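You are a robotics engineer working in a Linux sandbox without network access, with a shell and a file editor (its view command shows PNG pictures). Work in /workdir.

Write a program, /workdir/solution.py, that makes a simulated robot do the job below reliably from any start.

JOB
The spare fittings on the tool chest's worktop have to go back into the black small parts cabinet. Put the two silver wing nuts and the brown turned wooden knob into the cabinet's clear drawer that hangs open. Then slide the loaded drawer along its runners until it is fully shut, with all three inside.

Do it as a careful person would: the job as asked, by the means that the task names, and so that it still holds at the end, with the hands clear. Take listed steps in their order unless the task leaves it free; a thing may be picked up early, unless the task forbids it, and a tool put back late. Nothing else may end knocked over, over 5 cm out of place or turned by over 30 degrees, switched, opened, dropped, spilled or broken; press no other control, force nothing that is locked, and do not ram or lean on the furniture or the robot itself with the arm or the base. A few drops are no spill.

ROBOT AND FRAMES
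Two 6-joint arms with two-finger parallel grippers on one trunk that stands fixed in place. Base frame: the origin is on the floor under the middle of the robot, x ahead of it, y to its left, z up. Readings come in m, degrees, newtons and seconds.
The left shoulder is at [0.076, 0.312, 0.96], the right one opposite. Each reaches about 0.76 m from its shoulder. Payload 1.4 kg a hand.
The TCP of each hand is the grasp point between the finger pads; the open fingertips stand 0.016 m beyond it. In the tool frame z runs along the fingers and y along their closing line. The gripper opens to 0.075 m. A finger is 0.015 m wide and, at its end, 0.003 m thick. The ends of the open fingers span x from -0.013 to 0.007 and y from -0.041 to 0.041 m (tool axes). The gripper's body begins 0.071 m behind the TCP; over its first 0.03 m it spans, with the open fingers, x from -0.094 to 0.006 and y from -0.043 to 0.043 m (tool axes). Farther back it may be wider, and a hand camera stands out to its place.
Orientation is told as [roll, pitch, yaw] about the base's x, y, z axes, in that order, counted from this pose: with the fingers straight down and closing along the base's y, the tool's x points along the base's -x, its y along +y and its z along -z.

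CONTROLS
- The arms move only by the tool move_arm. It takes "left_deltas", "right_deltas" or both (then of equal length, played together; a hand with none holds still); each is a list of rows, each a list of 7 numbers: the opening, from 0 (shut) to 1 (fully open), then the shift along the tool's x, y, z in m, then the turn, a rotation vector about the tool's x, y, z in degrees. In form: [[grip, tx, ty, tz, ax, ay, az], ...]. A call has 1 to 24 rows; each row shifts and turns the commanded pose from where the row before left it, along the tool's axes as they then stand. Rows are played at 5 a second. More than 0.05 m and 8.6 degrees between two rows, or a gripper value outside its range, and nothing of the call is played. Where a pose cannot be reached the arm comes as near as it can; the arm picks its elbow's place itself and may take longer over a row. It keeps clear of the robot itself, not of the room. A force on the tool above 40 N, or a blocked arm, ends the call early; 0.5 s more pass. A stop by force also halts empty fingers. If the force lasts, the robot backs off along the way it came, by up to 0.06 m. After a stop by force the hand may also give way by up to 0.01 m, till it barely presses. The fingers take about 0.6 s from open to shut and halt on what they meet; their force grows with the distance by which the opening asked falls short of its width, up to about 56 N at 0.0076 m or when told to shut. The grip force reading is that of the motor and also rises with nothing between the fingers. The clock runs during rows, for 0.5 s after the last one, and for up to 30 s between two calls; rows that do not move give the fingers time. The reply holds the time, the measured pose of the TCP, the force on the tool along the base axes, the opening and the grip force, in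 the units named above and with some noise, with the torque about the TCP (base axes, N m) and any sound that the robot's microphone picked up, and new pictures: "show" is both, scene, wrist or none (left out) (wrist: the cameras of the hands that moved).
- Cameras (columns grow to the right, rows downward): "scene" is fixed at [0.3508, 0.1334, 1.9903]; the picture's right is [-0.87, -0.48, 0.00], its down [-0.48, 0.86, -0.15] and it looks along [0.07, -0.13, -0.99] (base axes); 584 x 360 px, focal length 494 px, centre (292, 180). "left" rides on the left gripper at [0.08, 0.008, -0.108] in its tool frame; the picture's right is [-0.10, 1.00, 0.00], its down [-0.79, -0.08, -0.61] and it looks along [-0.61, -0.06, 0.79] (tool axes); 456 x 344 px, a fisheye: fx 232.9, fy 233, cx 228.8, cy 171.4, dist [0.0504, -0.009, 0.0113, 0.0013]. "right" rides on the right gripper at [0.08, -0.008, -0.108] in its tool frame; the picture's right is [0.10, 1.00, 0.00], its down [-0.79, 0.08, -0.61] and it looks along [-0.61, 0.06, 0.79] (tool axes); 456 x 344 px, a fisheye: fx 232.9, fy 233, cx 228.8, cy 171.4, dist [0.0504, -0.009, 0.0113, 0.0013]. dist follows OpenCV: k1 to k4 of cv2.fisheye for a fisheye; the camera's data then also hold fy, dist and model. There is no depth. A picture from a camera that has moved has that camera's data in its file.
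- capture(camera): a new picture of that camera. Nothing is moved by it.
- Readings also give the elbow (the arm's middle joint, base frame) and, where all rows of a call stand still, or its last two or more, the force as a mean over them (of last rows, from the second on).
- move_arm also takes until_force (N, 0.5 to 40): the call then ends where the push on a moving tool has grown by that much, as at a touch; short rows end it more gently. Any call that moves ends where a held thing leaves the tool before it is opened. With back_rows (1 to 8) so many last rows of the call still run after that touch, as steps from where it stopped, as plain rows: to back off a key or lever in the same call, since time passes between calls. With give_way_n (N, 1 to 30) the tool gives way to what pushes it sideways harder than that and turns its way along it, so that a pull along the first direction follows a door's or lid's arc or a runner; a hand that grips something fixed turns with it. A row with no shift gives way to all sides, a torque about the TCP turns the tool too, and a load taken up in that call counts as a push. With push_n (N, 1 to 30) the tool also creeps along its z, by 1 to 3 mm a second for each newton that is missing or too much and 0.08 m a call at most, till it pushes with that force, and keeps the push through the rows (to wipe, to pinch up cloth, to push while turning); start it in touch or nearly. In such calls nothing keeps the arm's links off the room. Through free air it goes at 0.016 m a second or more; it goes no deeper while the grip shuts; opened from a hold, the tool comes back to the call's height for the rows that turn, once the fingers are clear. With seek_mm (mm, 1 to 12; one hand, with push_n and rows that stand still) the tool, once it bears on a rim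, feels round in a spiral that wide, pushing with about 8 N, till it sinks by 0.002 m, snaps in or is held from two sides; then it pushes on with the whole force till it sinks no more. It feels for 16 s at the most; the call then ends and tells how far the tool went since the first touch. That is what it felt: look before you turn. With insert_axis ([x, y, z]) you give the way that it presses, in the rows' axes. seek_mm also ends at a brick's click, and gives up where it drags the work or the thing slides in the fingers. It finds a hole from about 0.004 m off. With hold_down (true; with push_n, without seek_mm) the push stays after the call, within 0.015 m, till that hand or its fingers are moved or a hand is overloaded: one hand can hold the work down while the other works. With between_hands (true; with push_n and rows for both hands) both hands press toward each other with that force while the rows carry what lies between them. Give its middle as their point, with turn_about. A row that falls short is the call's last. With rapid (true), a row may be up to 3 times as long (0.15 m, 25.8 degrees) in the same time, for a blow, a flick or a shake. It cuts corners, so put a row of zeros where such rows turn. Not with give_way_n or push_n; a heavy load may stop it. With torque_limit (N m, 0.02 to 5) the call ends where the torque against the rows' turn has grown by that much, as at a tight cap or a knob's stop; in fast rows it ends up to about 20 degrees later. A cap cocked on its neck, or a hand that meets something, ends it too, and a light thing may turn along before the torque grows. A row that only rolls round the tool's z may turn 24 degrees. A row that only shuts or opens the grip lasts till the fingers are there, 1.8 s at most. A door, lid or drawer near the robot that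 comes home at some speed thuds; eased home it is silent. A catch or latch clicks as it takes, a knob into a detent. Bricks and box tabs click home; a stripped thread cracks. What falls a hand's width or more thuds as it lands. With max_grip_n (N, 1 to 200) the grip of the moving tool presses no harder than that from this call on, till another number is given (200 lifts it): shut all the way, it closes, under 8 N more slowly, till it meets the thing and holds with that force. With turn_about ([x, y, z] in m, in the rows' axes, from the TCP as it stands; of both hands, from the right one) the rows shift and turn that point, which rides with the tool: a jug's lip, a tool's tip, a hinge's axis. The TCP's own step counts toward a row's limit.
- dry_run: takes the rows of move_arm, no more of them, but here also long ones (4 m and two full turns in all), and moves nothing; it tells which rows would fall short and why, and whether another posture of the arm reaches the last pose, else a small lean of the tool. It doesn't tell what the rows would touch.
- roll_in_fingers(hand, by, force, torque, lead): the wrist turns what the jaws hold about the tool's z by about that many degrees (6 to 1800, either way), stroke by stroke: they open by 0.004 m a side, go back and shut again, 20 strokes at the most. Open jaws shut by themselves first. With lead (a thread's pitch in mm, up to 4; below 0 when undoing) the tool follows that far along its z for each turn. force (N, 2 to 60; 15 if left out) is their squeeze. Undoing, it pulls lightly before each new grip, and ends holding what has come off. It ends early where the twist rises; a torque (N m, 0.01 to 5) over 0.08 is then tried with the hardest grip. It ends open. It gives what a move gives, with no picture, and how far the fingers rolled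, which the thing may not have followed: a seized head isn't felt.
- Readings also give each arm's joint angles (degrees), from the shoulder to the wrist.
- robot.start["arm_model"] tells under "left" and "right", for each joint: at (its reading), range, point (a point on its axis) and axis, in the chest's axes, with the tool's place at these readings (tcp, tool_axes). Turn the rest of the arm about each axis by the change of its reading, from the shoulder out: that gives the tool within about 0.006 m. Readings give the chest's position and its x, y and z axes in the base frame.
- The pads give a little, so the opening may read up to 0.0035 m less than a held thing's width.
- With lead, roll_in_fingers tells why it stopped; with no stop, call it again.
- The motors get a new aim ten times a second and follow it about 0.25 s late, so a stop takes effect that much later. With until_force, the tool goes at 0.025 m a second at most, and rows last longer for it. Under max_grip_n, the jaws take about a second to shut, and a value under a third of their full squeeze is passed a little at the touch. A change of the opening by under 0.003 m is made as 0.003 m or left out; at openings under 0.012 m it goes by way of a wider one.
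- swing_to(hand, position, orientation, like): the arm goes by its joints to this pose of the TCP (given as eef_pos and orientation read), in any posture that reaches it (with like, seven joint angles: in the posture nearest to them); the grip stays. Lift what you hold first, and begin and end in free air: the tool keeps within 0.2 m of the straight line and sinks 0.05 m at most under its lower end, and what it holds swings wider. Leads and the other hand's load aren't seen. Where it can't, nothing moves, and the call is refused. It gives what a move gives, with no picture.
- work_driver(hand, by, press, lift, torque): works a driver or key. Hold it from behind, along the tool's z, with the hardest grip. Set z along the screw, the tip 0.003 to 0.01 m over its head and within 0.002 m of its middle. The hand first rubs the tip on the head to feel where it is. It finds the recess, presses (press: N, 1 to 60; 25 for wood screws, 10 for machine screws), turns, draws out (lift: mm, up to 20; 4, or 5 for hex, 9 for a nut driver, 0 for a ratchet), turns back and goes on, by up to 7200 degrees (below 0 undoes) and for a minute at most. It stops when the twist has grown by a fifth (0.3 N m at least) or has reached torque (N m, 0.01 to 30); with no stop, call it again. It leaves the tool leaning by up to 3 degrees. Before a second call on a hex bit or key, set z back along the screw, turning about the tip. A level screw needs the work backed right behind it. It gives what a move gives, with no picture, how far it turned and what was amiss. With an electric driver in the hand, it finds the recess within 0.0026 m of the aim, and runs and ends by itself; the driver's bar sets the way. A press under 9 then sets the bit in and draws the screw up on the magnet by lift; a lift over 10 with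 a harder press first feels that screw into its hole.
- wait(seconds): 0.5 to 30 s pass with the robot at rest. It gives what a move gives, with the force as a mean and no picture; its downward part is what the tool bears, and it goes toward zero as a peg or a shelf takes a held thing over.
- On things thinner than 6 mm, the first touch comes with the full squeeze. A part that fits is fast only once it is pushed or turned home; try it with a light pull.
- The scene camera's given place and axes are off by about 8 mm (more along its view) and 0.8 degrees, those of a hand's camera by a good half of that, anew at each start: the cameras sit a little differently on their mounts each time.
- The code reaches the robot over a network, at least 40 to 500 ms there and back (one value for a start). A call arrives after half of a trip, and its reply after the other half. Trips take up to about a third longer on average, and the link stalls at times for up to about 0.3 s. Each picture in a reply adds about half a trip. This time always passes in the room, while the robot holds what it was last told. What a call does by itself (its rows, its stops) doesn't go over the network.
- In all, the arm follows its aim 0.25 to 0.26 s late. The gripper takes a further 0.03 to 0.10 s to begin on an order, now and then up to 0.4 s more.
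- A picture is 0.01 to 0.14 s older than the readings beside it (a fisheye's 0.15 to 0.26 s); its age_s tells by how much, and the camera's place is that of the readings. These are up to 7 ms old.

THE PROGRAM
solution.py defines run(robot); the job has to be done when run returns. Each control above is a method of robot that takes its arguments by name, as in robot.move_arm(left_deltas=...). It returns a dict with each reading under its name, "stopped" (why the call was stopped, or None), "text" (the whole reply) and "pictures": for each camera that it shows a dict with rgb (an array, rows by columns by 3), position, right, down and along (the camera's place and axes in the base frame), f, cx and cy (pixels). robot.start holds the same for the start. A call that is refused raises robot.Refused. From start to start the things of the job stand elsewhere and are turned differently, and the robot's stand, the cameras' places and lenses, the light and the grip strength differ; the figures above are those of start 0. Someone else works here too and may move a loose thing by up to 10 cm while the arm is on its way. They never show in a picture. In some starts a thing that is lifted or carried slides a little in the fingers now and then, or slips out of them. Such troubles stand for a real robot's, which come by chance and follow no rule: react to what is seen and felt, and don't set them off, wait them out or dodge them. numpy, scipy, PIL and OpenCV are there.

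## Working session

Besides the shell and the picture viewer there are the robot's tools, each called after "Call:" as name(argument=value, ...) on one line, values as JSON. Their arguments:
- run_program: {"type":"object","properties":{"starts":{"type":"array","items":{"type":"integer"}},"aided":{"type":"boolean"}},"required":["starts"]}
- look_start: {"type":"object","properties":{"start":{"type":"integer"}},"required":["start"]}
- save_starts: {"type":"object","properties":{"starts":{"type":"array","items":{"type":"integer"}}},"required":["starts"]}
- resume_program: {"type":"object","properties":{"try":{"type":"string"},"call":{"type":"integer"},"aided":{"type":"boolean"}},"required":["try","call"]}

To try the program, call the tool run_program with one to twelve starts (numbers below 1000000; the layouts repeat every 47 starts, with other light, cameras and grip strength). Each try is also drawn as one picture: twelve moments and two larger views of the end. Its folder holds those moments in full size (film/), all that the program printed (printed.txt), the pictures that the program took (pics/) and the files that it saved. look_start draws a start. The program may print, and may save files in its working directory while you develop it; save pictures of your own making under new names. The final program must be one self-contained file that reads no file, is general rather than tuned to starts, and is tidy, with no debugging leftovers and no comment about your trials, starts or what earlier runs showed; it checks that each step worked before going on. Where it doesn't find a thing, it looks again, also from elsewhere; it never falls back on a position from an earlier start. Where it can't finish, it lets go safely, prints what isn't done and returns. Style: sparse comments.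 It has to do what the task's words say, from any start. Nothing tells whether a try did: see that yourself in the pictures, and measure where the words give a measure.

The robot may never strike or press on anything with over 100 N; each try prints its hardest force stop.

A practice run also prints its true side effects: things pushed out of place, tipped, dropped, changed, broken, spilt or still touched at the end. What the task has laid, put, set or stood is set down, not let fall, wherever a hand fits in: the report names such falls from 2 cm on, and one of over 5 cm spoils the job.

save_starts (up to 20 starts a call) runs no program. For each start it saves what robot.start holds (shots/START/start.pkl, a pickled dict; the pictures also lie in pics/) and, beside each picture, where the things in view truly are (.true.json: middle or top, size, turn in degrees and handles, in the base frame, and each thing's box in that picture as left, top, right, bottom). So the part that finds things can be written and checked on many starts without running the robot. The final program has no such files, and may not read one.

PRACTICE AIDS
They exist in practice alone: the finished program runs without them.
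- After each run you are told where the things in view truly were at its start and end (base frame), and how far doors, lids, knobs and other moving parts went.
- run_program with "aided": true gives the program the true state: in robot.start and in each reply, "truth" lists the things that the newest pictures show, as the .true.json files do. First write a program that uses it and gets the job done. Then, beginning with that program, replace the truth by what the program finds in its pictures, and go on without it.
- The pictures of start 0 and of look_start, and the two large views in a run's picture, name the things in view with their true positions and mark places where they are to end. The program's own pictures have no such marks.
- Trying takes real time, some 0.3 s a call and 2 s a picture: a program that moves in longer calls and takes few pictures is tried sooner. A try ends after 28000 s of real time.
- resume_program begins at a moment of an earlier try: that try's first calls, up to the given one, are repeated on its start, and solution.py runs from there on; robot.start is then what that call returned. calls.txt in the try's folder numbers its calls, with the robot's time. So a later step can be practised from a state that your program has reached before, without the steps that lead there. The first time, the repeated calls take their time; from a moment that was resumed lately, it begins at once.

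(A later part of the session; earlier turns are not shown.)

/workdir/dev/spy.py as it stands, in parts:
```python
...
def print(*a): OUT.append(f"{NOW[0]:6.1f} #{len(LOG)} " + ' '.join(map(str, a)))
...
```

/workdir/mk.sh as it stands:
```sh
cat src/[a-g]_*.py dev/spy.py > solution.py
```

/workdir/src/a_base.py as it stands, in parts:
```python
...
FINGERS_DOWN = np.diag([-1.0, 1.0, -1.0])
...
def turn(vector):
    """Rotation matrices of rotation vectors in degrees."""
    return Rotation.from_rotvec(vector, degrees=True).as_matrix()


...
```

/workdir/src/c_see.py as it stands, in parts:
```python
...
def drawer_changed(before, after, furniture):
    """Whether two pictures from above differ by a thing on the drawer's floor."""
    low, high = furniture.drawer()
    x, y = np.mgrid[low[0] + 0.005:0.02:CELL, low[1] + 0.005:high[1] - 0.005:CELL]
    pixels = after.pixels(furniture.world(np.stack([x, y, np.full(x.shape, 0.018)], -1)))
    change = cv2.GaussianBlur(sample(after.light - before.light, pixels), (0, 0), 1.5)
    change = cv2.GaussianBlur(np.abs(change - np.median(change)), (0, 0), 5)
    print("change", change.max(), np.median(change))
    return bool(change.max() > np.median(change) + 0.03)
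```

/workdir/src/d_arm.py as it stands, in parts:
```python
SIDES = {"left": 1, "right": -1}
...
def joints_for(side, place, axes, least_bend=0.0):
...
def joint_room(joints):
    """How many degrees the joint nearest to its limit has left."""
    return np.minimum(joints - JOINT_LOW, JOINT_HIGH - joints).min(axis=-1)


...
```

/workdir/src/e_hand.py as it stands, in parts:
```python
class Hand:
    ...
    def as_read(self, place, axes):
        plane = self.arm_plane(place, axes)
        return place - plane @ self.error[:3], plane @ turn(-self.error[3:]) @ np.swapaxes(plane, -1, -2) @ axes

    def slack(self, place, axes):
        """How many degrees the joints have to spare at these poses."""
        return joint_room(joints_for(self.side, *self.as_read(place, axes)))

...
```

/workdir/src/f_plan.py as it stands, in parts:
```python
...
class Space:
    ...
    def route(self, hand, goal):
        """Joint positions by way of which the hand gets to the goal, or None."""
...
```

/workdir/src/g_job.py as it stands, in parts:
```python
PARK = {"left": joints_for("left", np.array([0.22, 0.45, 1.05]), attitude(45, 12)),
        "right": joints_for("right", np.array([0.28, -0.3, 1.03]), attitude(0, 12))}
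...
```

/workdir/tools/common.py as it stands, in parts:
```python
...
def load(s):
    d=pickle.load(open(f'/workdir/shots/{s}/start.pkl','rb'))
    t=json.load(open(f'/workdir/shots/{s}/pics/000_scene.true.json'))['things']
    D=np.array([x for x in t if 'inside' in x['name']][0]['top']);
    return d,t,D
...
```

```bash
cd /workdir; cat src/f_plan.py src/g_job.py; cat dev/spy.py
```

```text
PAD = np.array([-0.002, 0, 0.010])
TRUNK = (-0.2, -0.42, 0), (0.12, 0.42, 0.915)
RIGHT_BOUND = -0.42


class Grasp:
    """A pose of the open fingers round a part, which follows small corrections of the part's place."""

    def __init__(self, hand, part, way, place, axes, gap, room, cost):
        self.hand, self.part, self.way, self.axes = hand, part, way, axes
        self.offset, self.gap, self.room, self.cost = place - part.place, gap, room, cost
        self.planned = part.place, part.heading, part.upright
        self.back = max([0.045] + [back for back in (0.06, 0.075, 0.09) if hand.slack(self.place(back), axes) > 8])

    def place(self, back=0.0):
        return self.part.place + self.offset + back * way_out(self.axes)

    def depth(self, place):
        return dot(place - self.place(), way_out(self.axes))

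    def still_fits(self):
        place, heading, upright = self.planned
        part = self.part
        twist = 0 if part.kind == "knob" and upright else abs((part.heading - heading + 90) % 180 - 90)
        return part.upright == upright and twist < 16 and norm(part.place - place) < np.clip(self.room / 2, 0.005, 0.02)


def way_out(axes):
    return unit(Z - axes[..., 2])


class Space:
    """What the arms have to keep clear of."""

    def __init__(self, furniture):
        self.furniture = furniture
        self.things = []

    def clearance(self, points, radii, but=None, hollow=False):
        local = self.furniture.local(points)
        gaps = [box_distance(local, *box) for box in self.furniture.boxes(hollow)]
        gaps += [box_distance(points, *TRUNK), points[..., 1] - RIGHT_BOUND]
        gaps += [thing.distance(points) for thing in self.things if thing is not but]
        return (np.min(gaps, axis=0) - radii).min(axis=-1)

    def room(self, hand, joints):
        """The clearance of the arm and its load from everything, the worktop included."""
        points, radii = arm_spheres(hand.side, joints, max(hand.gap, hand.opening * FULL_GAP), hand.load)
        room = np.minimum(self.clearance(points, radii), (points[..., 2] - radii).min(axis=-1) - TOP)
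        if hand.load is not None:
            x, y, _ = np.moveaxis(self.furniture.local(arm_frames(hand.side, joints)[4]), -1, 0)
            room = np.minimum(room, 0.02 + np.min([x - NEAR, y - RIGHT, LEFT - y], axis=0))
        return room

    def route(self, hand, goal):
        """Joint positions by way of which the hand gets to the goal, or None."""
        start = hand.joints
        ends = self.room(hand, np.array([start, goal])) - 0.003

        def clear(*stops):
            path = np.vstack([np.linspace(a, b, 3 + int(np.abs(b - a).max() / 5)) for a, b in zip(stops, stops[1:])])
            places = arm_frames(hand.side, path)[4]
            need = np.minimum(ends[0] + 0.2 * norm(places - places[0]), ends[1] + 0.2 * norm(places - places[-1]))
            return np.all(self.room(hand, path) >= np.minimum(need, 0.03))

        if clear(start, goal):
            return [goal]
        rng = np.random.default_rng(0)
        for shares in ([0.5], [0.1, 0.9]):
            shares = np.clip(shares + rng.normal(0, 0.2, (400, len(shares))), 0, 1)[..., None]
            stops = start + shares * (goal - start) + rng.normal((0, 15, 15, -8, 0, 0), (6, 14, 16, 14, 8, 10), (*shares.shape[:2], 6))
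            stops = stops[np.all((joint_room(stops) > 3) & (self.room(hand, stops) > 0.03), axis=1)]
            for via in sorted(stops, key=lambda s: norm(np.diff([start, *s, goal], axis=0) * (2, 2, 1, 1, 0.6, 0.4)).sum())[:80]:
                if clear(start, *via, goal):
                    return [*via, goal]
        return None

    def grasp(self, part, hands, failed=()):
        """The best grasp on a part, or None. Ways that have failed count against it."""
        best = None
        for (number, (point, headings, gap, floor, base)), hand in itertools.product(enumerate(part.grips()), hands):
            way = hand.side, number
            base += 2 * failed.count(way)
            if best is not None and base > best.cost:
                continue
            heading, pitch, lean = (a.ravel() for a in np.meshgrid(headings, np.arange(-18, 55, 6.0), np.arange(-45, 46, 7.5)))
            axes = attitude(heading, pitch, lean)
            places = part.place + point - axes @ PAD
            tips = box_corners((-0.008, -gap / 2 - 0.003, 0.016), (FINGER_FACE, gap / 2 + 0.003, 0.016))
            lift = np.maximum(TOP + floor - places[:, 2] - (axes[:, 2] @ tips.T).min(axis=1), 0)
            places[:, 2] += lift - 0.0015 * min(len(failed), 2)
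            line = places[:, None] + np.array([0, 0.02, 0.045])[:, None] * way_out(axes)[:, None]
            joints = joints_for(hand.side, line, axes[:, None])
            slack = hand.slack(line, axes[:, None]).min(axis=1)
            skew = np.abs((heading - part.heading + 45) % 90 - 45) * (part.kind == "nut" or not part.upright)
            cost = (base + (lean / 22) ** 2 + (np.maximum(lift - 0.002, 0) / 0.004) ** 2 + (skew / 18) ** 2
                    + (np.maximum(np.abs(pitch - 8) - 12, 0) / 22) ** 2 + (np.maximum(16 - slack, 0) / 10) ** 2
                    + (joints[:, 0, 4] / 70) ** 2 + (joints[:, 0, 5] / 160) ** 2 + (joints[:, 0, 0] / 70) ** 2)
            order = [i for i in np.argsort(cost) if slack[i] > 0]
            for first in range(0, len(order), 60):
                rows = order[first:first + 60]
                if best is not None and cost[rows[0]] > best.cost:
                    break
                points, radii = arm_spheres(hand.side, joints[rows], gap)
                room = self.clearance(points, radii, but=part).min(axis=1)
                above = np.where(norm(points[:, 0] - part.place) > 0.06, points[:, 0, :, 2] - radii - TOP, 1).min(axis=1)
                total = cost[rows] + (np.maximum(0.017 - room, 0) / 0.005) ** 2 + (np.maximum(0.016 - above, 0) / 0.004) ** 2
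                k = total.argmin()
                if best is None or total[k] < best.cost:
                    best = Grasp(hand, part, way, places[rows[k]], axes[rows[k]], gap, room[k], total[k])
        return best

    def release(self, hand, gap):
        """The lowest pose that has the load inside the drawer, and a pose above it, or None."""
        furniture = self.furniture
        low, high = furniture.drawer()
        depth, across, height, pitch, swing = (a.ravel() for a in np.meshgrid(
            (0.04, 0.05, 0.06), (-0.02, -0.01, 0, 0.01, 0.02), np.arange(-0.05, 0.011, 0.005),
            np.arange(42, 85, 2.0), (0, 8, 16)))
        places = furniture.world(np.column_stack([low[0] + depth, furniture.column + across, high[2] + height]))
        out = places - ARM_BASE * (1, SIDES[hand.side], 1)
        axes = attitude(np.degrees(np.arctan2(out[:, 1], out[:, 0])) + SIDES[hand.side] * swing, pitch)
        joints = joints_for(hand.side, places, axes)
        loads = furniture.local(places + axes @ hand.load[:3])
        inside = np.minimum(loads[:, 0] - low[0], DRAWER_HALF - np.abs(loads[:, 1] - furniture.column))
        slack = hand.slack(places, axes)
        cost = loads[:, 2] + 0.3 * np.abs(across)
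        order = [i for i in np.argsort(cost) if slack[i] > 6 and inside[i] > hand.load[3] + 0.018]
        for first in range(0, len(order), 60):
            rows = order[first:first + 60]
            room = self.clearance(*arm_spheres(hand.side, joints[rows], gap), hollow=True)
            for i in np.array(rows)[room > 0.009]:
                for more in np.arange(0, 25, 2.0):
                    tilted = turn(-more * axes[i][:, 1]) @ axes[i]
                    place = places[i].copy()
                    place[2] = TOP + high[2] + 0.028 + hand.load[3] - (tilted @ hand.load[:3])[2]
                    if hand.slack(place, tilted) > 6:
                        return joints[i], joints_for(hand.side, place, tilted)
        return None

    def push(self, hand):
        """The cost, hand and pose with which shut fingertips best touch the shut drawer, or None."""
        furniture, side, best = self.furniture, hand.side, None
        shut = Furniture(*furniture.origin[:2], furniture.yaw)
        shut.column, shut.out = furniture.column, 0.0
        for across, pitch, heading in itertools.product((-0.03, 0, 0.03), (78, 82, 86), np.arange(-30, 31, 5.0)):
            axes = furniture.axes @ attitude(heading, pitch)
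            tip = np.array([0, furniture.column + SIDES[side] * across, ROWS[0] + LIP_HEIGHT + 0.032])
            place = furniture.world(tip) - 0.016 * axes[:, 2]
            ends = place - np.outer((-0.006, furniture.out + 0.04), furniture.axes[:, 0])
            slack = hand.slack(ends, axes).min()
            points, radii = arm_spheres(side, joints_for(side, place, axes), 0.0)
            behind = norm(points - place) > 0.03
            room = Space(shut).clearance(points[behind], radii[behind])
            cost = (np.maximum(22 - slack, 0) / 6) ** 2 + (heading / 20) ** 2 + (np.maximum(0.016 - room, 0) / 0.004) ** 2
            if slack > 3 and (best is None or cost < best[0]):
                best = cost, hand, place, axes
        return best


PARK = {"left": joints_for("left", np.array([0.22, 0.45, 1.05]), attitude(45, 12)),
        "right": joints_for("right", np.array([0.28, -0.3, 1.03]), attitude(0, 12))}
# Where the left hand looks over the worktop from: x, y, z, heading, pitch. Mirrored for the right.
LOOKOUTS = ((-0.3, 0.13, 0.2, -20, 38), (-0.33, 0.1, 0.19, -20, 5), (-0.21, 0.25, 0.15, 0, 20),
            (-0.24, 0.02, 0.15, -20, 20))


class Job:
    def __init__(self, robot):
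        self.robot = robot
        self.hands = [Hand(robot, side) for side in SIDES]
        self.furniture = self.space = self.scene = None
        self.missing = {"nut": 2, "knob": 1}
        self.unseen, self.missed = [], []
        self.shut = False

    def work(self):
        self.find_drawer()
        for _ in range(14):
            parts = self.parts() or self.search()
            if not parts:
                break
            self.store(parts)
        if any(self.missing.values()):
            raise Trouble("not all parts could be put into the drawer")
        for _ in range(3):
            self.push_drawer()
            if self.shut:
                return
        raise Trouble("the drawer doesn't stay shut")

    def go(self, hand, goal):
        for _ in range(3):
            stops = self.space.route(hand, goal)
            if stops is None:
                break
            if all(hand.swing(stop) for stop in stops):
                return
            hand.check_load()
            hand.look(self.furniture)
        raise Trouble(f"the {hand.side} hand finds no free way")

    def park(self, hand):
        if np.abs(hand.joints - PARK[hand.side]).max() > 12:
            self.go(hand, PARK[hand.side])

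    def picture_from_above(self):
        view = View(self.robot.capture(camera="scene")["pictures"]["scene"])
        if self.scene is not None:
            view.place, view.axes = self.scene.place, self.scene.axes
        return view

    def find_drawer(self):
        for hand in self.hands:
            hand.calibrate(self.robot.start["pictures"][hand.side])
            if hand.pose[0][2] < TOP + 0.1:
                hand.line(hand.pose[0] * (1, 1, 0) + (TOP + 0.1) * Z, step=0.025)
            hand.swing(PARK[hand.side])
        for _ in range(3):
            view = self.picture_from_above()
            furniture = self.furniture = find_furniture(view)
            if furniture is not None:
                break
        else:
            raise Trouble("the cabinet can't be seen")
        change, _ = align(view, furniture.edges(view), view.place, [0.005, 0.005, 0.012, 0.6, 0.6, 0.3])
        self.scene = view.moved(change, view.place)
        furniture.out, furniture.column = max((drawer_out(self.scene, furniture, y), y) for y in COLUMNS)
        if furniture.out < 0.07:
            raise Trouble("no drawer stands open far enough")
        self.space = Space(furniture)
        self.note(self.scene)
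        for hand in self.hands:
            self.look_out(hand, LOOKOUTS[0])
            self.park(hand)

    def note(self, view):
        """Adds what a view shows to the known things."""
        for thing in Flat(view, self.furniture).things():
            if not any(known.distance(thing.place) < 0.012 for known in self.space.things):
                self.space.things.append(thing)

    def scan(self):
        """A new look from above, which replaces what was known of the parts."""
        self.scene = self.picture_from_above()
        for hand in self.hands:
            hand.hide_in(self.scene)
        self.space.things = [thing for thing in self.space.things if thing.kind == "other"]
        self.note(self.scene)
        out = drawer_out(self.scene, self.furniture, self.furniture.column)
        if abs(out - self.furniture.out) > 0.004:
            self.furniture.out = out

    def look_out(self, hand, lookout):
        x, y, z, heading, pitch = np.multiply(lookout, (1, SIDES[hand.side], 1, SIDES[hand.side], 1))
        pose = self.furniture.world((x, y, z)), self.furniture.axes @ attitude(heading, pitch)
        joints = joints_for(hand.side, *pose)
        if hand.slack(*pose) > 0 and self.space.room(hand, joints) > 0.025:
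            hand.opening = 1.0
            self.go(hand, joints)
            self.note(hand.look(self.furniture))

    def parts(self):
        """The parts on the worktop, without those that a close look has found to be none."""
        return [thing for thing in self.space.things if thing.kind != "other"
                and count_near(self.unseen, thing) < (3 if self.missing[thing.kind] else 1)]

    def search(self):
        for hand in self.hands:
            for lookout in LOOKOUTS:
                if any(self.missing.values()) and not self.parts():
                    self.look_out(hand, lookout)
            self.park(hand)
        return self.parts()

    def store(self, parts):
        """Tries to bring the easiest of the parts into the drawer, and checks what came of it."""
        grasps = [grasp for grasp in map(self.plan, parts) if grasp is not None]
        if not grasps:
            raise Trouble("no part can be reached")
        grasp = min(grasps, key=lambda g: g.cost + 5 * count_near(self.unseen, g.part) - 5 * g.part.score)
        kind, before, lifted, released = grasp.part.kind, self.scene, False, False
        try:
            grasp = self.pick(grasp)
            lifted = True
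            self.drop_in(grasp)
            released = True
        except Trouble as trouble:
            print(f"Trying again: {trouble}.")
            self.set_down()
            self.robot.wait(seconds=2)
        for hand in self.hands:
            self.park(hand)
        self.scan()
        arrived = drawer_changed(before, self.scene, self.furniture)
        gone = sum(part.kind == kind for part in self.parts()) < self.missing[kind]
        if lifted and released + arrived + gone >= 2:
            self.missing[kind] = max(0, self.missing[kind] - 1)

    def plan(self, part):
        grasp = self.space.grasp(part, self.hands, [way for place, way in self.missed if norm(place - part.place) < 0.02])
        return grasp if grasp is not None and grasp.room > -0.004 else None

    def pick(self, grasp):
        part = grasp.part
        for _ in range(4):
            hand = grasp.hand
            for other in self.hands:
                if other is not hand:
                    self.park(other)
            hand.opening = grasp.gap / FULL_GAP
            self.go(hand, joints_for(hand.side, grasp.place(grasp.back), grasp.axes))
            try:
                if self.reach(grasp):
                    hand.open_to(0)
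                    hand.take_load(grasp)
            finally:
                if dot(hand.pose[0] - grasp.place(grasp.back), way_out(grasp.axes)) < -0.015:
                    hand.line(hand.pose[0] + (grasp.back - grasp.depth(hand.pose[0])) * way_out(grasp.axes))
            if hand.opening == 0:
                if hand.load is None:
                    self.missed.append((part.place, grasp.way))
                    raise Trouble(f"the fingers shut beside the {part.kind}")
                self.space.things.remove(part)
                return grasp
            grasp = self.plan(part)
            if grasp is None:
                break
        raise Trouble(f"the hand doesn't get round the {part.kind}")

    def reach(self, grasp):
        """Brings the open fingers round the part. False if it no longer lies as it was planned for."""
        hand, part = grasp.hand, grasp.part
        for back, step, within in ((0.03, 0.015, 0.003), (0.0, 0.008, 0.0015)):
            self.sight(hand, part)
            if not grasp.still_fits():
                return False
            if back and grasp.room < 0.02:
                hand.settle(grasp.place(grasp.back), grasp.axes, 0.004)
            if not hand.line(grasp.place(back), grasp.axes, step):
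                return False
            hand.settle(grasp.place(back), grasp.axes, within)
        return True

    def sight(self, hand, part):
        """Corrects the part's place by a close look."""
        view = hand.look(self.furniture)
        flat = Flat(view, self.furniture, near=part.place)
        alike = [thing for thing in flat.things() if thing.kind == part.kind and norm(thing.place - part.place) < 0.04]
        if not alike:
            if flat.shows(part) and not count_near(self.unseen, part):
                self.unseen.append((part.place, None))
                raise Trouble(f"the {part.kind} isn't where it was seen")
            return
        seen = min(alike, key=lambda thing: norm(thing.place - part.place))
        if flat.shows(seen):
            # A flat view tells little of the distance.
            ray = seen.place - view.place
            along, slant = unit(ray * (1, 1, 0)), norm(ray[:2]) / ray[2]
            part.place = seen.place - along * dot(seen.place - part.place, along) * slant**2 / (6 + slant**2)
            part.heading, part.upright = seen.heading, seen.upright

    def drop_in(self, grasp):
        hand = grasp.hand
        hand.check_load()
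        gap = min(hand.gap + 0.02, FULL_GAP)
        poses = self.space.release(hand, gap)
        if poses is None:
            raise Trouble(f"the {hand.side} hand doesn't reach into the drawer")
        inside, above = poses
        self.go(hand, above)
        hand.look(self.furniture)
        hand.settle(*arm_frames(hand.side, above)[4:], 0.005, tries=2)
        hand.check_load()
        try:
            arrived = hand.swing(inside, 0.012)
            hand.check_load()
            if not arrived:
                raise Trouble("the hand is stopped over the drawer")
            hand.settle(*arm_frames(hand.side, inside)[4:], 0.004, tries=2)
            hand.check_load()
            hand.open_to(gap, rows=4)
            hand.load = None
        finally:
            hand.swing(above, 0.02)

    def set_down(self):
        """Puts what a hand still holds back where it was taken from."""
        for hand in self.hands:
            if hand.load is not None:
                grasp = hand.grasp
                try:
                    self.go(hand, joints_for(hand.side, grasp.place(grasp.back), grasp.axes))
                    hand.look(self.furniture)
                    hand.line(grasp.place(0.002), grasp.axes, 0.008)
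                except Trouble:
                    if hand.load is not None:
                        raise
                    continue
                hand.open_to(grasp.gap)
                hand.load = None
                hand.line(grasp.place(grasp.back))

    def push_drawer(self):
        furniture, inward = self.furniture, self.furniture.axes[:, 0]
        pushes = [push for push in map(self.space.push, self.hands) if push is not None]
        if not pushes:
            raise Trouble("the drawer's front can't be reached")
        _, hand, home, axes = min(pushes, key=lambda push: push[0])
        start = home - (furniture.out + 0.035) * inward
        hand.opening = 0.0
        self.go(hand, joints_for(hand.side, start, axes))
        hand.look(furniture)
        hand.settle(start, axes, 0.005, tries=2)
        clicked = False
        if hand.line(home - 0.018 * inward, axes, 0.008):
            hand.look(furniture)
            sliding = -dot(hand.force, inward)
            for _ in range(14):
                place, aim_axes = hand.aim
                moving = hand.play([(place + step * inward, aim_axes) for step in (0.0015, 0.003)], until_force=20)
                if clicked or not moving or -dot(hand.force, inward) > sliding + 12:
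                    break
                clicked = "click" in hand.heard
        home_felt = clicked or dot(home - hand.pose[0], inward) < 0.008
        furniture.out = max(0.0, dot(home - hand.pose[0], inward) - 0.003)
        hand.line(hand.pose[0] - 0.06 * inward + 0.01 * Z)
        self.park(hand)
        furniture.out = drawer_out(self.picture_from_above(), furniture, furniture.column)
        self.shut = home_felt and furniture.out < 0.007

    def give_up(self, reason):
        try:
            if self.space is not None:
                self.set_down()
                for hand in self.hands:
                    self.park(hand)
        except (Trouble, self.robot.Refused) as trouble:
            print(f"The hands can't be cleared: {trouble}.")
        print(f"Not done: {reason}. Outside the drawer: {self.missing['nut']} wing nut(s) and "
              f"{self.missing['knob']} knob; the drawer isn't shut.")


def count_near(marks, part):
    return sum(norm(place - part.place) < 0.02 for place, _ in marks)


def run(robot):
    job = Job(robot)
    try:
        job.work()
        print("Done: the wing nuts and the knob are in the drawer, and it is shut.")
    except (Trouble, robot.Refused) as trouble:
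        job.give_up(trouble)


import pickle, builtins, sys
LOG, OUT, NOW = [], [], [0]
def print(*a): OUT.append(f"{NOW[0]:6.1f} #{len(LOG)} " + ' '.join(map(str, a)))
def mm(v): return np.round(np.asarray(v) * 1000).astype(int).tolist()
def brief(p): return f"{p.kind}{'' if p.upright else '(lying)'} {mm(p.place[:2])} {p.heading % 360:.0f} s{p.score:.2f}"
class Spy:
    def __init__(s, robot): s.robot = robot; s.start = robot.start; s.Refused = robot.Refused
    def __getattr__(s, n):
        def f(**k):
            fr = sys._getframe(1); names = []
            while fr: names.append(fr.f_code.co_name); fr = fr.f_back
            r = getattr(s.robot, n)(**k); NOW[0] = r.get('time_s', NOW[0]); LOG.append((' '.join(names[:5]), n, k, dict(r)))
            if r.get('stopped'): print('STOPPED', r['stopped'], names[:6])
            if 'heard' in r: print('heard', r['heard'])
            if 'out of reach' in r['text']: print('REACH', [l for l in r['text'].split('\n') if 'out of reach' in l], names[:6])
            return r
        return f
def wrap(cls, name, after):
    old = getattr(cls, name)
    def new(*a, **k):
        r = old(*a, **k); after(r, *a); return r
    setattr(cls, name, new)
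VIEWS = []
def keep(view, furniture, near):
    truth = next((r.get('truth') for _, _, _, r in LOG[::-1] if r.get('pictures')), None)
    VIEWS.append(dict(view=dict(view.__dict__), furniture=dict(furniture.__dict__), near=None if near is None else np.array(near), truth=truth, call=len(LOG)))
_init = Flat.__init__
def _new(self, view, furniture, near=None): keep(view, furniture, near); _init(self, view, furniture, near)
Flat.__init__ = _new
wrap(Flat, 'things', lambda r, f: print('  sees', '; '.join(map(brief, r))))
wrap(Hand, 'look', lambda r, h, f: print('  look', h.side, 'sure' if h.sure else 'UNSURE', mm(h.pose[0]), 'err', mm(h.error[:3]), h.error[3:].round(1)))
wrap(Job, 'plan', lambda g, j, p: print('plan', brief(p), g and (g.way, 'room', mm(g.room), 'cost', round(float(g.cost), 1), 'back', g.back, joints_for(g.hand.side, g.place(), g.axes).round().tolist())))
wrap(Hand, 'take_load', lambda r, h, g: print('GRIP', g.part.kind, 'gap', h.gap, 'miss', mm(h.pose[0] - g.place()), 'lead', mm(h.aim[0] - h.read[0]), 'F', h.force))
wrap(Job, 'store', lambda r, j, p: print('MISSING', j.missing, 'out', j.furniture.out))
wrap(Job, 'find_drawer', lambda r, j: print('furniture', mm(j.furniture.origin), j.furniture.yaw, j.furniture.column, j.furniture.out, [h.mount_share for h in j.hands]))
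wrap(Job, 'push_drawer', lambda r, j: print('PUSHED', j.shut, j.furniture.out))
_run = run
def run(robot):
    try: _run(Spy(robot))
    finally:
        for *_, r in LOG: r['pictures'] = {k: dict(v) for k, v in r.get('pictures', {}).items()}
        for v in VIEWS: v['view'].pop('light'); v['view'].pop('warmth')
        pickle.dump(LOG, open('log.pkl', 'wb')); pickle.dump(VIEWS, open('views.pkl', 'wb')); open('out.txt', 'w').write('\n'.join(OUT) + '\n')
        builtins.print('\n'.join(l for l in OUT if any(w in l for w in ('Trying', 'Done', 'done', 'STOPPED', 'REACH'))))
```

```bash
cd /workdir; cat tools/common.py tools/mont.py; cat > tools/calls.py <<'EOF'
import pickle,sys,numpy as np
L=pickle.load(open(sys.argv[1]+'/log.pkl','rb'))
a,b=int(sys.argv[2]),int(sys.argv[3])
for i,(who,n,k,r) in enumerate(L,1):
    if a<=i<=b:
        side='left' if 'left_deltas' in k else 'right' if 'right_deltas' in k else None
        s=f"#{i} {who} {n} t={r.get('time_s')}"
        if side: s+=f" rows={len(k[side+'_deltas'])} pos={r[side+'_eef_pos']} gap={r[side+'_finger_gap']} F={r[side+'_force']} J={r[side+'_joint angles']} stop={r['stopped']}"
        print(s)
EOF
python3 tools/calls.py runs/010_start6 48 76; ls runs/010_start6 runs/010_start6/pics | head -70
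```

```text
import pickle,json,numpy as np,cv2
np.set_printoptions(precision=4,suppress=True,linewidth=200)
def load(s):
    d=pickle.load(open(f'/workdir/shots/{s}/start.pkl','rb'))
    t=json.load(open(f'/workdir/shots/{s}/pics/000_scene.true.json'))['things']
    D=np.array([x for x in t if 'inside' in x['name']][0]['top']);
    return d,t,D
def proj(c,P):
    P=np.asarray(P,float)-c['position']
    x,y,z=P@c['right'],P@c['down'],P@c['along']
    if c.get('model')=='fisheye':
        r=np.hypot(x,y);t=np.arctan2(r,z);k=c['dist']
        td=t*(1+k[0]*t**2+k[1]*t**4+k[2]*t**6+k[3]*t**8)/np.maximum(r,1e-9)
        return np.stack([c['cx']+c['f']*x*td,c['cy']+c['fy']*y*td],-1)
    return np.stack([c['cx']+c['f']*x/z,c['cy']+c['f']*y/z],-1)
def warp(c,P):
    uv=(proj(c,P)-0.5).astype(np.float32)
    im=cv2.remap(c['rgb'],uv[...,0],uv[...,1],cv2.INTER_CUBIC)
    h,w=c['rgb'].shape[:2]
    ok=(uv[...,0]>0)&(uv[...,0]<w-1)&(uv[...,1]>0)&(uv[...,1]<h-1)
    return im,ok
import sys,cv2,numpy as np,os
out,cols,sc=sys.argv[1],int(sys.argv[2]),float(sys.argv[3])
ims=[]
for f in sys.argv[4:]:
    im=cv2.resize(cv2.imread(f),None,fx=sc,fy=sc,interpolation=cv2.INTER_CUBIC if sc>1 else cv2.INTER_AREA)
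    cv2.putText(im,os.path.basename(f)[:-4],(5,18),0,0.55,(0,0,255),2);ims.append(im)
H=max(i.shape[0] for i in ims);W=max(i.shape[1] for i in ims)
ims=[cv2.copyMakeBorder(i,0,H-i.shape[0],0,W-i.shape[1],0) for i in ims]
while len(ims)%cols: ims.append(np.zeros_like(ims[0]))
cv2.imwrite(out,np.vstack([np.hstack(ims[i:i+cols]) for i in range(0,len(ims),cols)]))
#48 picture_from_above scan store new work capture t=None
#49 play follow swing <genexpr> go move_arm t=114.0 rows=14 pos=[0.4105, -0.2001, 1.1634] gap=0.0153 F=[-2.6, -2.2, -3.6] J=[21.1, -8.3, 0.0, 83.0, 53.7, 96.5, -19.0] stop=None
#50 play follow swing <genexpr> go move_arm t=117.3 rows=13 pos=[0.4441, -0.0218, 1.1074] gap=0.0153 F=[-3.8, -4.0, -4.4] J=[44.1, 23.3, 0.0, 55.9, 63.1, 103.0, -45.2] stop=None
#51 play follow swing <genexpr> go move_arm t=120.0 rows=10 pos=[0.5459, 0.0536, 0.9475] gap=0.0153 F=[-4.2, -3.6, -0.6] J=[44.1, 52.9, 0.0, 46.2, 44.0, 107.4, -54.7] stop=None
#52 look new sight reach pick capture t=None
#53 play settle reach pick store move_arm t=121.5 rows=2 pos=[0.5596, 0.0657, 0.9423] gap=0.0153 F=[-6.1, -5.6, -2.0] J=[44.3, 62.5, 0.0, 29.3, 51.2, 108.5, -54.9] stop=None
#54 play follow line reach pick move_arm t=123.0 rows=4 pos=[0.5623, 0.0685, 0.9359] gap=0.0153 F=[3.5, 3.2, 1.0] J=[44.3, 65.4, 0.0, 25.0, 52.9, 108.4, -54.7] stop=None
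#55 play settle reach pick store move_arm t=124.1 rows=2 pos=[0.5605, 0.0657, 0.9205] gap=0.0153 F=[2.0, 3.4, 0.5] J=[44.1, 66.1, 0.0, 26.4, 52.7, 108.2, -54.6] stop=None
#56 play settle reach pick store move_arm t=125.2 rows=2 pos=[0.5628, 0.068, 0.9316] gap=0.0153 F=[-4.5, -5.2, -0.7] J=[44.1, 66.6, 0.0, 23.4, 53.9, 108.0, -54.6] stop=None
#57 play settle reach pick store move_arm t=126.3 rows=2 pos=[0.5603, 0.0659, 0.911] gap=0.0153 F=[6.9, 6.8, 1.0] J=[44.1, 67.0, 0.0, 26.4, 52.5, 108.0, -54.6] stop=None
#58 play settle reach pick store move_arm t=127.4 rows=2 pos=[0.5624, 0.067, 0.929] gap=0.0153 F=[9.3, 9.7, 0.4] J=[44.1, 65.4, 0.0, 26.2, 52.3, 108.1, -54.7] stop=None
#59 look new sight reach pick capture t=None
#60 play follow line reach pick move_arm t=130.3 rows=8 pos=[0.5701, 0.0702, 0.9004] gap=0.0153 F=[2.1, 2.7, 0.7] J=[43.8, 68.1, 0.0, 27.5, 48.2, 108.0, -54.8] stop=None
#61 play settle reach pick store move_arm t=131.3 rows=2 pos=[0.5741, 0.0672, 0.9015] gap=0.0153 F=[2.0, 3.1, 2.0] J=[43.3, 68.4, 0.0, 26.9, 48.4, 107.8, -55.7] stop=None
#62 play settle reach pick store move_arm t=132.4 rows=2 pos=[0.5742, 0.0678, 0.8977] gap=0.0151 F=[4.3, 6.0, 2.8] J=[43.4, 68.8, 0.0, 26.9, 48.2, 107.9, -55.6] stop=None
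#63 play settle reach pick store move_arm t=133.5 rows=2 pos=[0.5749, 0.0697, 0.9072] gap=0.0153 F=[-7.9, -7.8, 0.1] J=[43.4, 69.4, 0.0, 23.8, 49.8, 107.8, -55.1] stop=None
#64 play settle reach pick store move_arm t=134.6 rows=2 pos=[0.5737, 0.0682, 0.8976] gap=0.0151 F=[2.1, 3.0, 2.7] J=[43.5, 70.4, 0.0, 23.7, 50.1, 108.2, -55.2] stop=None
#65 play open_to pick store new move_arm t=135.9 rows=2 pos=[0.5734, 0.0693, 0.9005] gap=0.0018 F=[-4.3, -3.0, 0.9] J=[43.6, 68.7, 0.0, 26.6, 48.2, 108.2, -55.6] stop=None
#66 play follow line pick store move_arm t=137.8 rows=6 pos=[0.5607, 0.0633, 0.9352] gap=0.0018 F=[5.8, 5.7, 0.5] J=[44.0, 65.4, 0.0, 24.7, 54.4, 108.3, -55.0] stop=None
#67 play follow swing <genexpr> go move_arm t=140.5 rows=3 pos=[0.5534, 0.0569, 0.9388] gap=0.0018 F=[6.5, 5.9, 2.5] J=[44.0, 57.3, 0.0, 39.9, 46.6, 108.3, -54.9] stop=None
#68 look new set_down store new capture t=None
#69 play follow line set_down store move_arm t=143.6 rows=10 pos=[0.5687, 0.0675, 0.9014] gap=0.0018 F=[3.1, 4.2, 1.7] J=[43.7, 68.0, 0.0, 27.2, 49.5, 107.9, -55.0] stop=None
#70 play open_to set_down store new move_arm t=144.8 rows=2 pos=[0.5684, 0.0671, 0.9021] gap=0.0149 F=[-6.8, -6.2, -1.0] J=[43.7, 68.5, 0.0, 25.9, 50.4, 107.9, -55.0] stop=None
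#71 play follow line set_down store move_arm t=146.8 rows=6 pos=[0.5576, 0.0634, 0.9322] gap=0.0149 F=[7.3, 5.8, -0.5] J=[44.1, 66.3, 0.0, 23.1, 56.2, 108.0, -54.8] stop=None
#72 store new work run run wait t=149.4
#73 play follow swing <genexpr> go move_arm t=153.4 rows=14 pos=[0.3905, -0.1424, 0.9259] gap=0.0149 F=[4.4, 2.8, 1.9] J=[28.2, 31.8, 0.0, 76.2, 74.7, 86.3, -39.4] stop=None
#74 play follow swing <genexpr> go move_arm t=157.7 rows=18 pos=[0.2776, -0.2983, 1.0336] gap=0.0149 F=[2.8, 1.3, 1.7] J=[-0.6, -13.1, 0.0, 103.0, 76.8, 87.8, -2.7] stop=None
#75 picture_from_above scan store new work capture t=None
#76 play follow swing <genexpr> go move_arm t=165.2 rows=24 pos=[0.5271, 0.2141, 0.9973] gap=0.0154 F=[-3.8, 1.8, -0.6] J=[13.3, 21.4, 0.0, 79.9, 45.6, 87.6, -45.3] stop=None
runs/010_start6:
calls.txt
film
film.png
log.pkl
out.txt
pics
printed.txt
solution.py
views.pkl

runs/010_start6/pics:
000_left.json
000_left.png
000_right.json
000_right.png
000_scene.json
000_scene.png
005_scene.json
005_scene.png
008_left.json
008_left.png
012_right.json
012_right.png
017_right.json
017_right.png
020_right.json
020_right.png
030_right.json
030_right.png
038_scene.json
038_scene.png
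041_left.json
041_left.png
044_left.json
044_left.png
054_left.json
054_left.png
064_scene.json
064_scene.png
070_right.json
070_right.png
078_right.json
078_right.png
088_right.json
088_right.png
097_scene.json
097_scene.png
101_left.json
101_left.png
106_left.json
106_left.png
115_left.json
115_left.png
124_scene.json
124_scene.png
127_left.json
127_left.png
132_left.json
132_left.png
144_scene.json
144_scene.png
```

```bash
cd /workdir; cat > tools/lag.py <<'EOF'
import pickle,sys,numpy as np,glob
sys.path.insert(0,'/workdir')
src=''.join(open(f).read() for f in sorted(glob.glob('src/[a-g]_*.py')));exec(src)
np.set_printoptions(precision=2,suppress=True,linewidth=200)
def pose(r,s): return np.array(r[s+'_eef_pos']),Rotation.from_euler('xyz',r[s+'_orientation'],degrees=True).as_matrix()@FINGERS_DOWN
rows=[]
for d in sys.argv[1:]:
    L=pickle.load(open(d+'/log.pkl','rb')); n=int(d.split('start')[1].strip('/'))
    st=pickle.load(open(f'shots/{n}/start.pkl','rb'))
    aim={s:pose(st,s) for s in SIDES}; last={s:joints_for(s,*aim[s]) for s in SIDES}
    for i,(who,n,k,r) in enumerate(L,1):
        if n!='move_arm': continue
        s='left' if 'left_deltas' in k else 'right'
        p,R=aim[s]; hist=[joints_for(s,p,R)]
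        for row in k[s+'_deltas']:
            p=p+R@np.array(row[1:4]); R=R@turn(np.array(row[4:])); hist.append(joints_for(s,p,R))
        aim[s]=p,R
        q=joints_for(s,*pose(r,s))
        if r['stopped'] or 'out of reach' in r['text']: aim[s]=pose(r,s); last[s]=q; continue
        rows.append((s,d,i,hist[-1]-q,q-last[s],hist[-1]-hist[max(0,len(hist)-5)],q,who)); last[s]=q
import matplotlib
EOF
sed -i '$d' tools/lag.py; cat >> tools/lag.py <<'EOF'
for d in sys.argv[1:]:
  for s in SIDES:
    R=[r for r in rows if r[0]==s and r[1]==d]
    lag=np.array([r[3] for r in R]);mv=np.array([r[4] for r in R]);cm=np.array([r[5] for r in R])
    print(d,s,len(R))
    for j in range(6):
        up=(mv[:,j]>0.4)&(cm[:,j]>0.2);dn=(mv[:,j]<-0.4)&(cm[:,j]<-0.2)
        print('  j',j,'up',up.sum(),np.percentile(lag[up,j],[10,50,90]) if up.any() else None,'down',dn.sum(),np.percentile(lag[dn,j],[10,50,90]) if dn.any() else None)
for r in rows:
    if r[1]==sys.argv[1] and 50<r[2]<66: print(r[2],r[7][:20],'q',r[6],'lag',r[3],'moved',r[4])
EOF
python3 tools/lag.py runs/010_start6 runs/010_start17
```

```text
runs/010_start6 left 53
  j 0 up 11 [-0.02  0.16  0.36] down 11 [-0.21 -0.1  -0.  ]
  j 1 up 13 [0.31 0.66 0.92] down 28 [-1.06 -0.82 -0.63]
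  j 2 up 17 [-0.3   0.1   0.62] down 21 [-1.07 -0.68 -0.28]
  j 3 up 19 [0.12 0.41 0.57] down 22 [-0.78 -0.42  0.06]
  j 4 up 11 [0.16 0.35 0.55] down 15 [-0.42 -0.16 -0.06]
  j 5 up 12 [0.05 0.4  0.58] down 14 [-0.49 -0.33 -0.14]
runs/010_start6 right 40
  j 0 up 8 [0.17 0.23 0.36] down 7 [-0.3  -0.19  0.08]
  j 1 up 13 [0.36 0.6  0.89] down 17 [-1.67 -0.85 -0.34]
  j 2 up 10 [-0.08  0.16  1.06] down 10 [-1.7  -0.66 -0.11]
  j 3 up 11 [-0.47 -0.06  0.54] down 15 [-0.52 -0.24  0.4 ]
  j 4 up 6 [0.21 0.32 0.41] down 8 [-0.63 -0.45 -0.31]
  j 5 up 6 [0.14 0.29 0.9 ] down 10 [-0.45 -0.29 -0.  ]
runs/010_start17 left 76
  j 0 up 17 [-0.02  0.22  0.45] down 14 [-0.11 -0.02  0.05]
  j 1 up 19 [-0.01  0.51  0.92] down 36 [-1.37 -0.91 -0.49]
  j 2 up 24 [-0.84  0.17  0.66] down 32 [-1.53 -0.94 -0.06]
  j 3 up 30 [-0.35  0.37  0.67] down 28 [-0.88 -0.17  0.64]
  j 4 up 12 [0.26 0.37 0.53] down 16 [-0.5  -0.28 -0.08]
  j 5 up 20 [0.05 0.35 0.55] down 10 [-0.53 -0.34 -0.22]
runs/010_start17 right 4
  j 0 up 1 [0.31 0.31 0.31] down 1 [-0.11 -0.11 -0.11]
  j 1 up 3 [0.14 0.34 0.53] down 1 [0.4 0.4 0.4]
  j 2 up 2 [0.19 0.22 0.26] down 2 [-0.49  0.41  1.32]
  j 3 up 2 [0.28 0.33 0.38] down 2 [-1.11 -0.68 -0.25]
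  j 4 up 1 [0.23 0.23 0.23] down 1 [-0.62 -0.62 -0.62]
  j 5 up 1 [0.17 0.17 0.17] down 1 [-0.24 -0.24 -0.24]
51 play follow swing <g q [ 44.07  37.16  32.46  57.73 -17.36 -54.71] lag [ 0.07 -0.64  0.41 -1.26 -0.65 -0.61] moved [ -0.09 -29.53  -9.63 -19.17  -4.31  -9.48]
53 play settle reach pi q [ 44.28  27.44  15.52  65.06 -18.51 -54.86] lag [ 0.21 -2.9  -4.52  2.55 -0.49 -0.14] moved [  0.21  -9.72 -16.94   7.33  -1.16  -0.15]
54 play follow line rea q [ 44.27  24.45  11.03  66.77 -18.45 -54.73] lag [-0.12 -0.75 -0.03  0.13  0.26  0.08] moved [-0.01 -2.99 -4.5   1.71  0.06  0.13]
55 play settle reach pi q [ 44.13  23.92  12.66  66.45 -18.19 -54.59] lag [-0.11 -0.96 -1.66  0.56  0.26  0.01] moved [-0.14 -0.53  1.63 -0.32  0.26  0.14]
56 play settle reach pi q [ 44.09  23.57   9.94  67.42 -17.99 -54.59] lag [-0.06 -0.02  1.06 -0.81  0.06 -0.05] moved [-0.04 -0.35 -2.72  0.97  0.2   0.  ]
57 play settle reach pi q [ 44.12  22.86  12.39  66.45 -18.04 -54.6 ] lag [-0.03  0.3  -1.39  0.17 -0.1  -0.1 ] moved [ 0.03 -0.71  2.45 -0.97 -0.04 -0.01]
58 play settle reach pi q [ 44.08  24.83  13.05  65.67 -18.12 -54.69] lag [ 0.03 -0.18 -2.05  0.66 -0.17 -0.06] moved [-0.04  1.97  0.66 -0.78 -0.08 -0.09]
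60 play follow line rea q [ 43.78  22.2   14.45  61.58 -18.   -54.86] lag [-0.34 -1.91 -3.45  1.69  0.19 -0.41] moved [-0.3  -2.64  1.4  -4.09  0.12 -0.17]
61 play settle reach pi q [ 43.29  21.85  13.59  61.89 -17.72 -55.65] lag [-0.19 -1.79 -2.59  1.32  0.09 -0.03] moved [-0.49 -0.35 -0.86  0.3   0.28 -0.79]
62 play settle reach pi q [ 43.36  21.09  12.91  62.04 -17.89 -55.58] lag [-0.11 -1.32 -1.91  1.24  0.17  0.28] moved [ 0.07 -0.75 -0.68  0.15 -0.17  0.07]
63 play settle reach pi q [ 43.42  20.56   9.97  63.62 -17.88 -55.12] lag [-0.1  -0.66  1.03 -0.09  0.24  0.14] moved [ 0.06 -0.54 -2.95  1.59  0.01  0.46]
64 play settle reach pi q [ 43.48  19.89  10.46  63.55 -18.2  -55.16] lag [-0.14 -0.77  0.54  0.16  0.63  0.02] moved [ 0.05 -0.66  0.5  -0.07 -0.32 -0.04]
65 play open_to pick st q [ 43.58  21.49  13.28  61.75 -18.19 -55.59] lag [-0.24 -2.37 -2.28  1.96  0.62  0.45] moved [ 0.1   1.6   2.81 -1.8   0.01 -0.42]
```

```bash
cd /workdir; grep -h change runs/010_start17/out.txt; python3 - <<'EOF'
import re
def sub(f,a,b):
    s=open(f).read(); assert s.count(a)==1,(f,a,s.count(a)); open(f,'w').write(s.replace(a,b))
sub('src/e_hand.py','''        return joint_room(joints_for(self.side, *self.as_read(place, axes)))''',
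'''        return np.minimum(joint_room(joints_for(self.side, *self.as_read(place, axes))),
                          joint_room(joints_for(self.side, place, axes)) + 8)''')
sub('src/f_plan.py','''+ (np.maximum(16 - slack, 0) / 10) ** 2
''','''+ (np.maximum(16 - slack, 0) / 10) ** 2
                    + (np.maximum(6 - slack, 0) / 4) ** 2
''')
sub('src/f_plan.py','''    def route(self, hand, goal):
        """Joint positions by way of which the hand gets to the goal, or None."""
        start = hand.joints
''','''    def route(self, hand, start, goal):
        """Joint positions by way of which the hand gets to the goal, or None."""
''')
sub('src/f_plan.py','''        for shares in ([0.5], [0.1, 0.9]):
            shares = np.clip(shares + rng.normal(0, 0.2, (400, len(shares))), 0, 1)[..., None]
            stops = start + shares * (goal - start) + rng.normal((0, 15, 15, -8, 0, 0), (6, 14, 16, 14, 8, 10), (*shares.shape[:2], 6))
''','''        for shares, scale in itertools.product(([0.5], [0.1, 0.9]), (1, 2)):
            shares = np.clip(shares + rng.normal(0, 0.2, (400, len(shares))), 0, 1)[..., None]
            detours = rng.normal((0, 15, 15, -8, 0, 0), (6, 14, 16, 14, 8, 10), (*shares.shape[:2], 6))
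            stops = start + shares * (goal - start) + scale * detours
''')
sub('src/g_job.py','''            stops = self.space.route(hand, goal)
            if stops is None:
                break
''','''            stops = self.space.route(hand, hand.joints, goal)
            if stops is None:
                legs = [self.space.route(hand, *ends) for ends in ((hand.joints, PARK[hand.side]), (PARK[hand.side], goal))]
                if None in legs:
                    break
                stops = legs[0] + legs[1]
''')
sub('src/c_see.py','np.median(change) + 0.03','np.median(change) + 0.1')
EOF
sh mk.sh; python3 -c "import solution"; rm -rf __pycache__
```

```text
  68.0 #34 change 0.22885726 0.004646249
 109.4 #57 change 0.5330051 0.0036024898
 147.9 #77 change 0.7983263 0.0096641155
```

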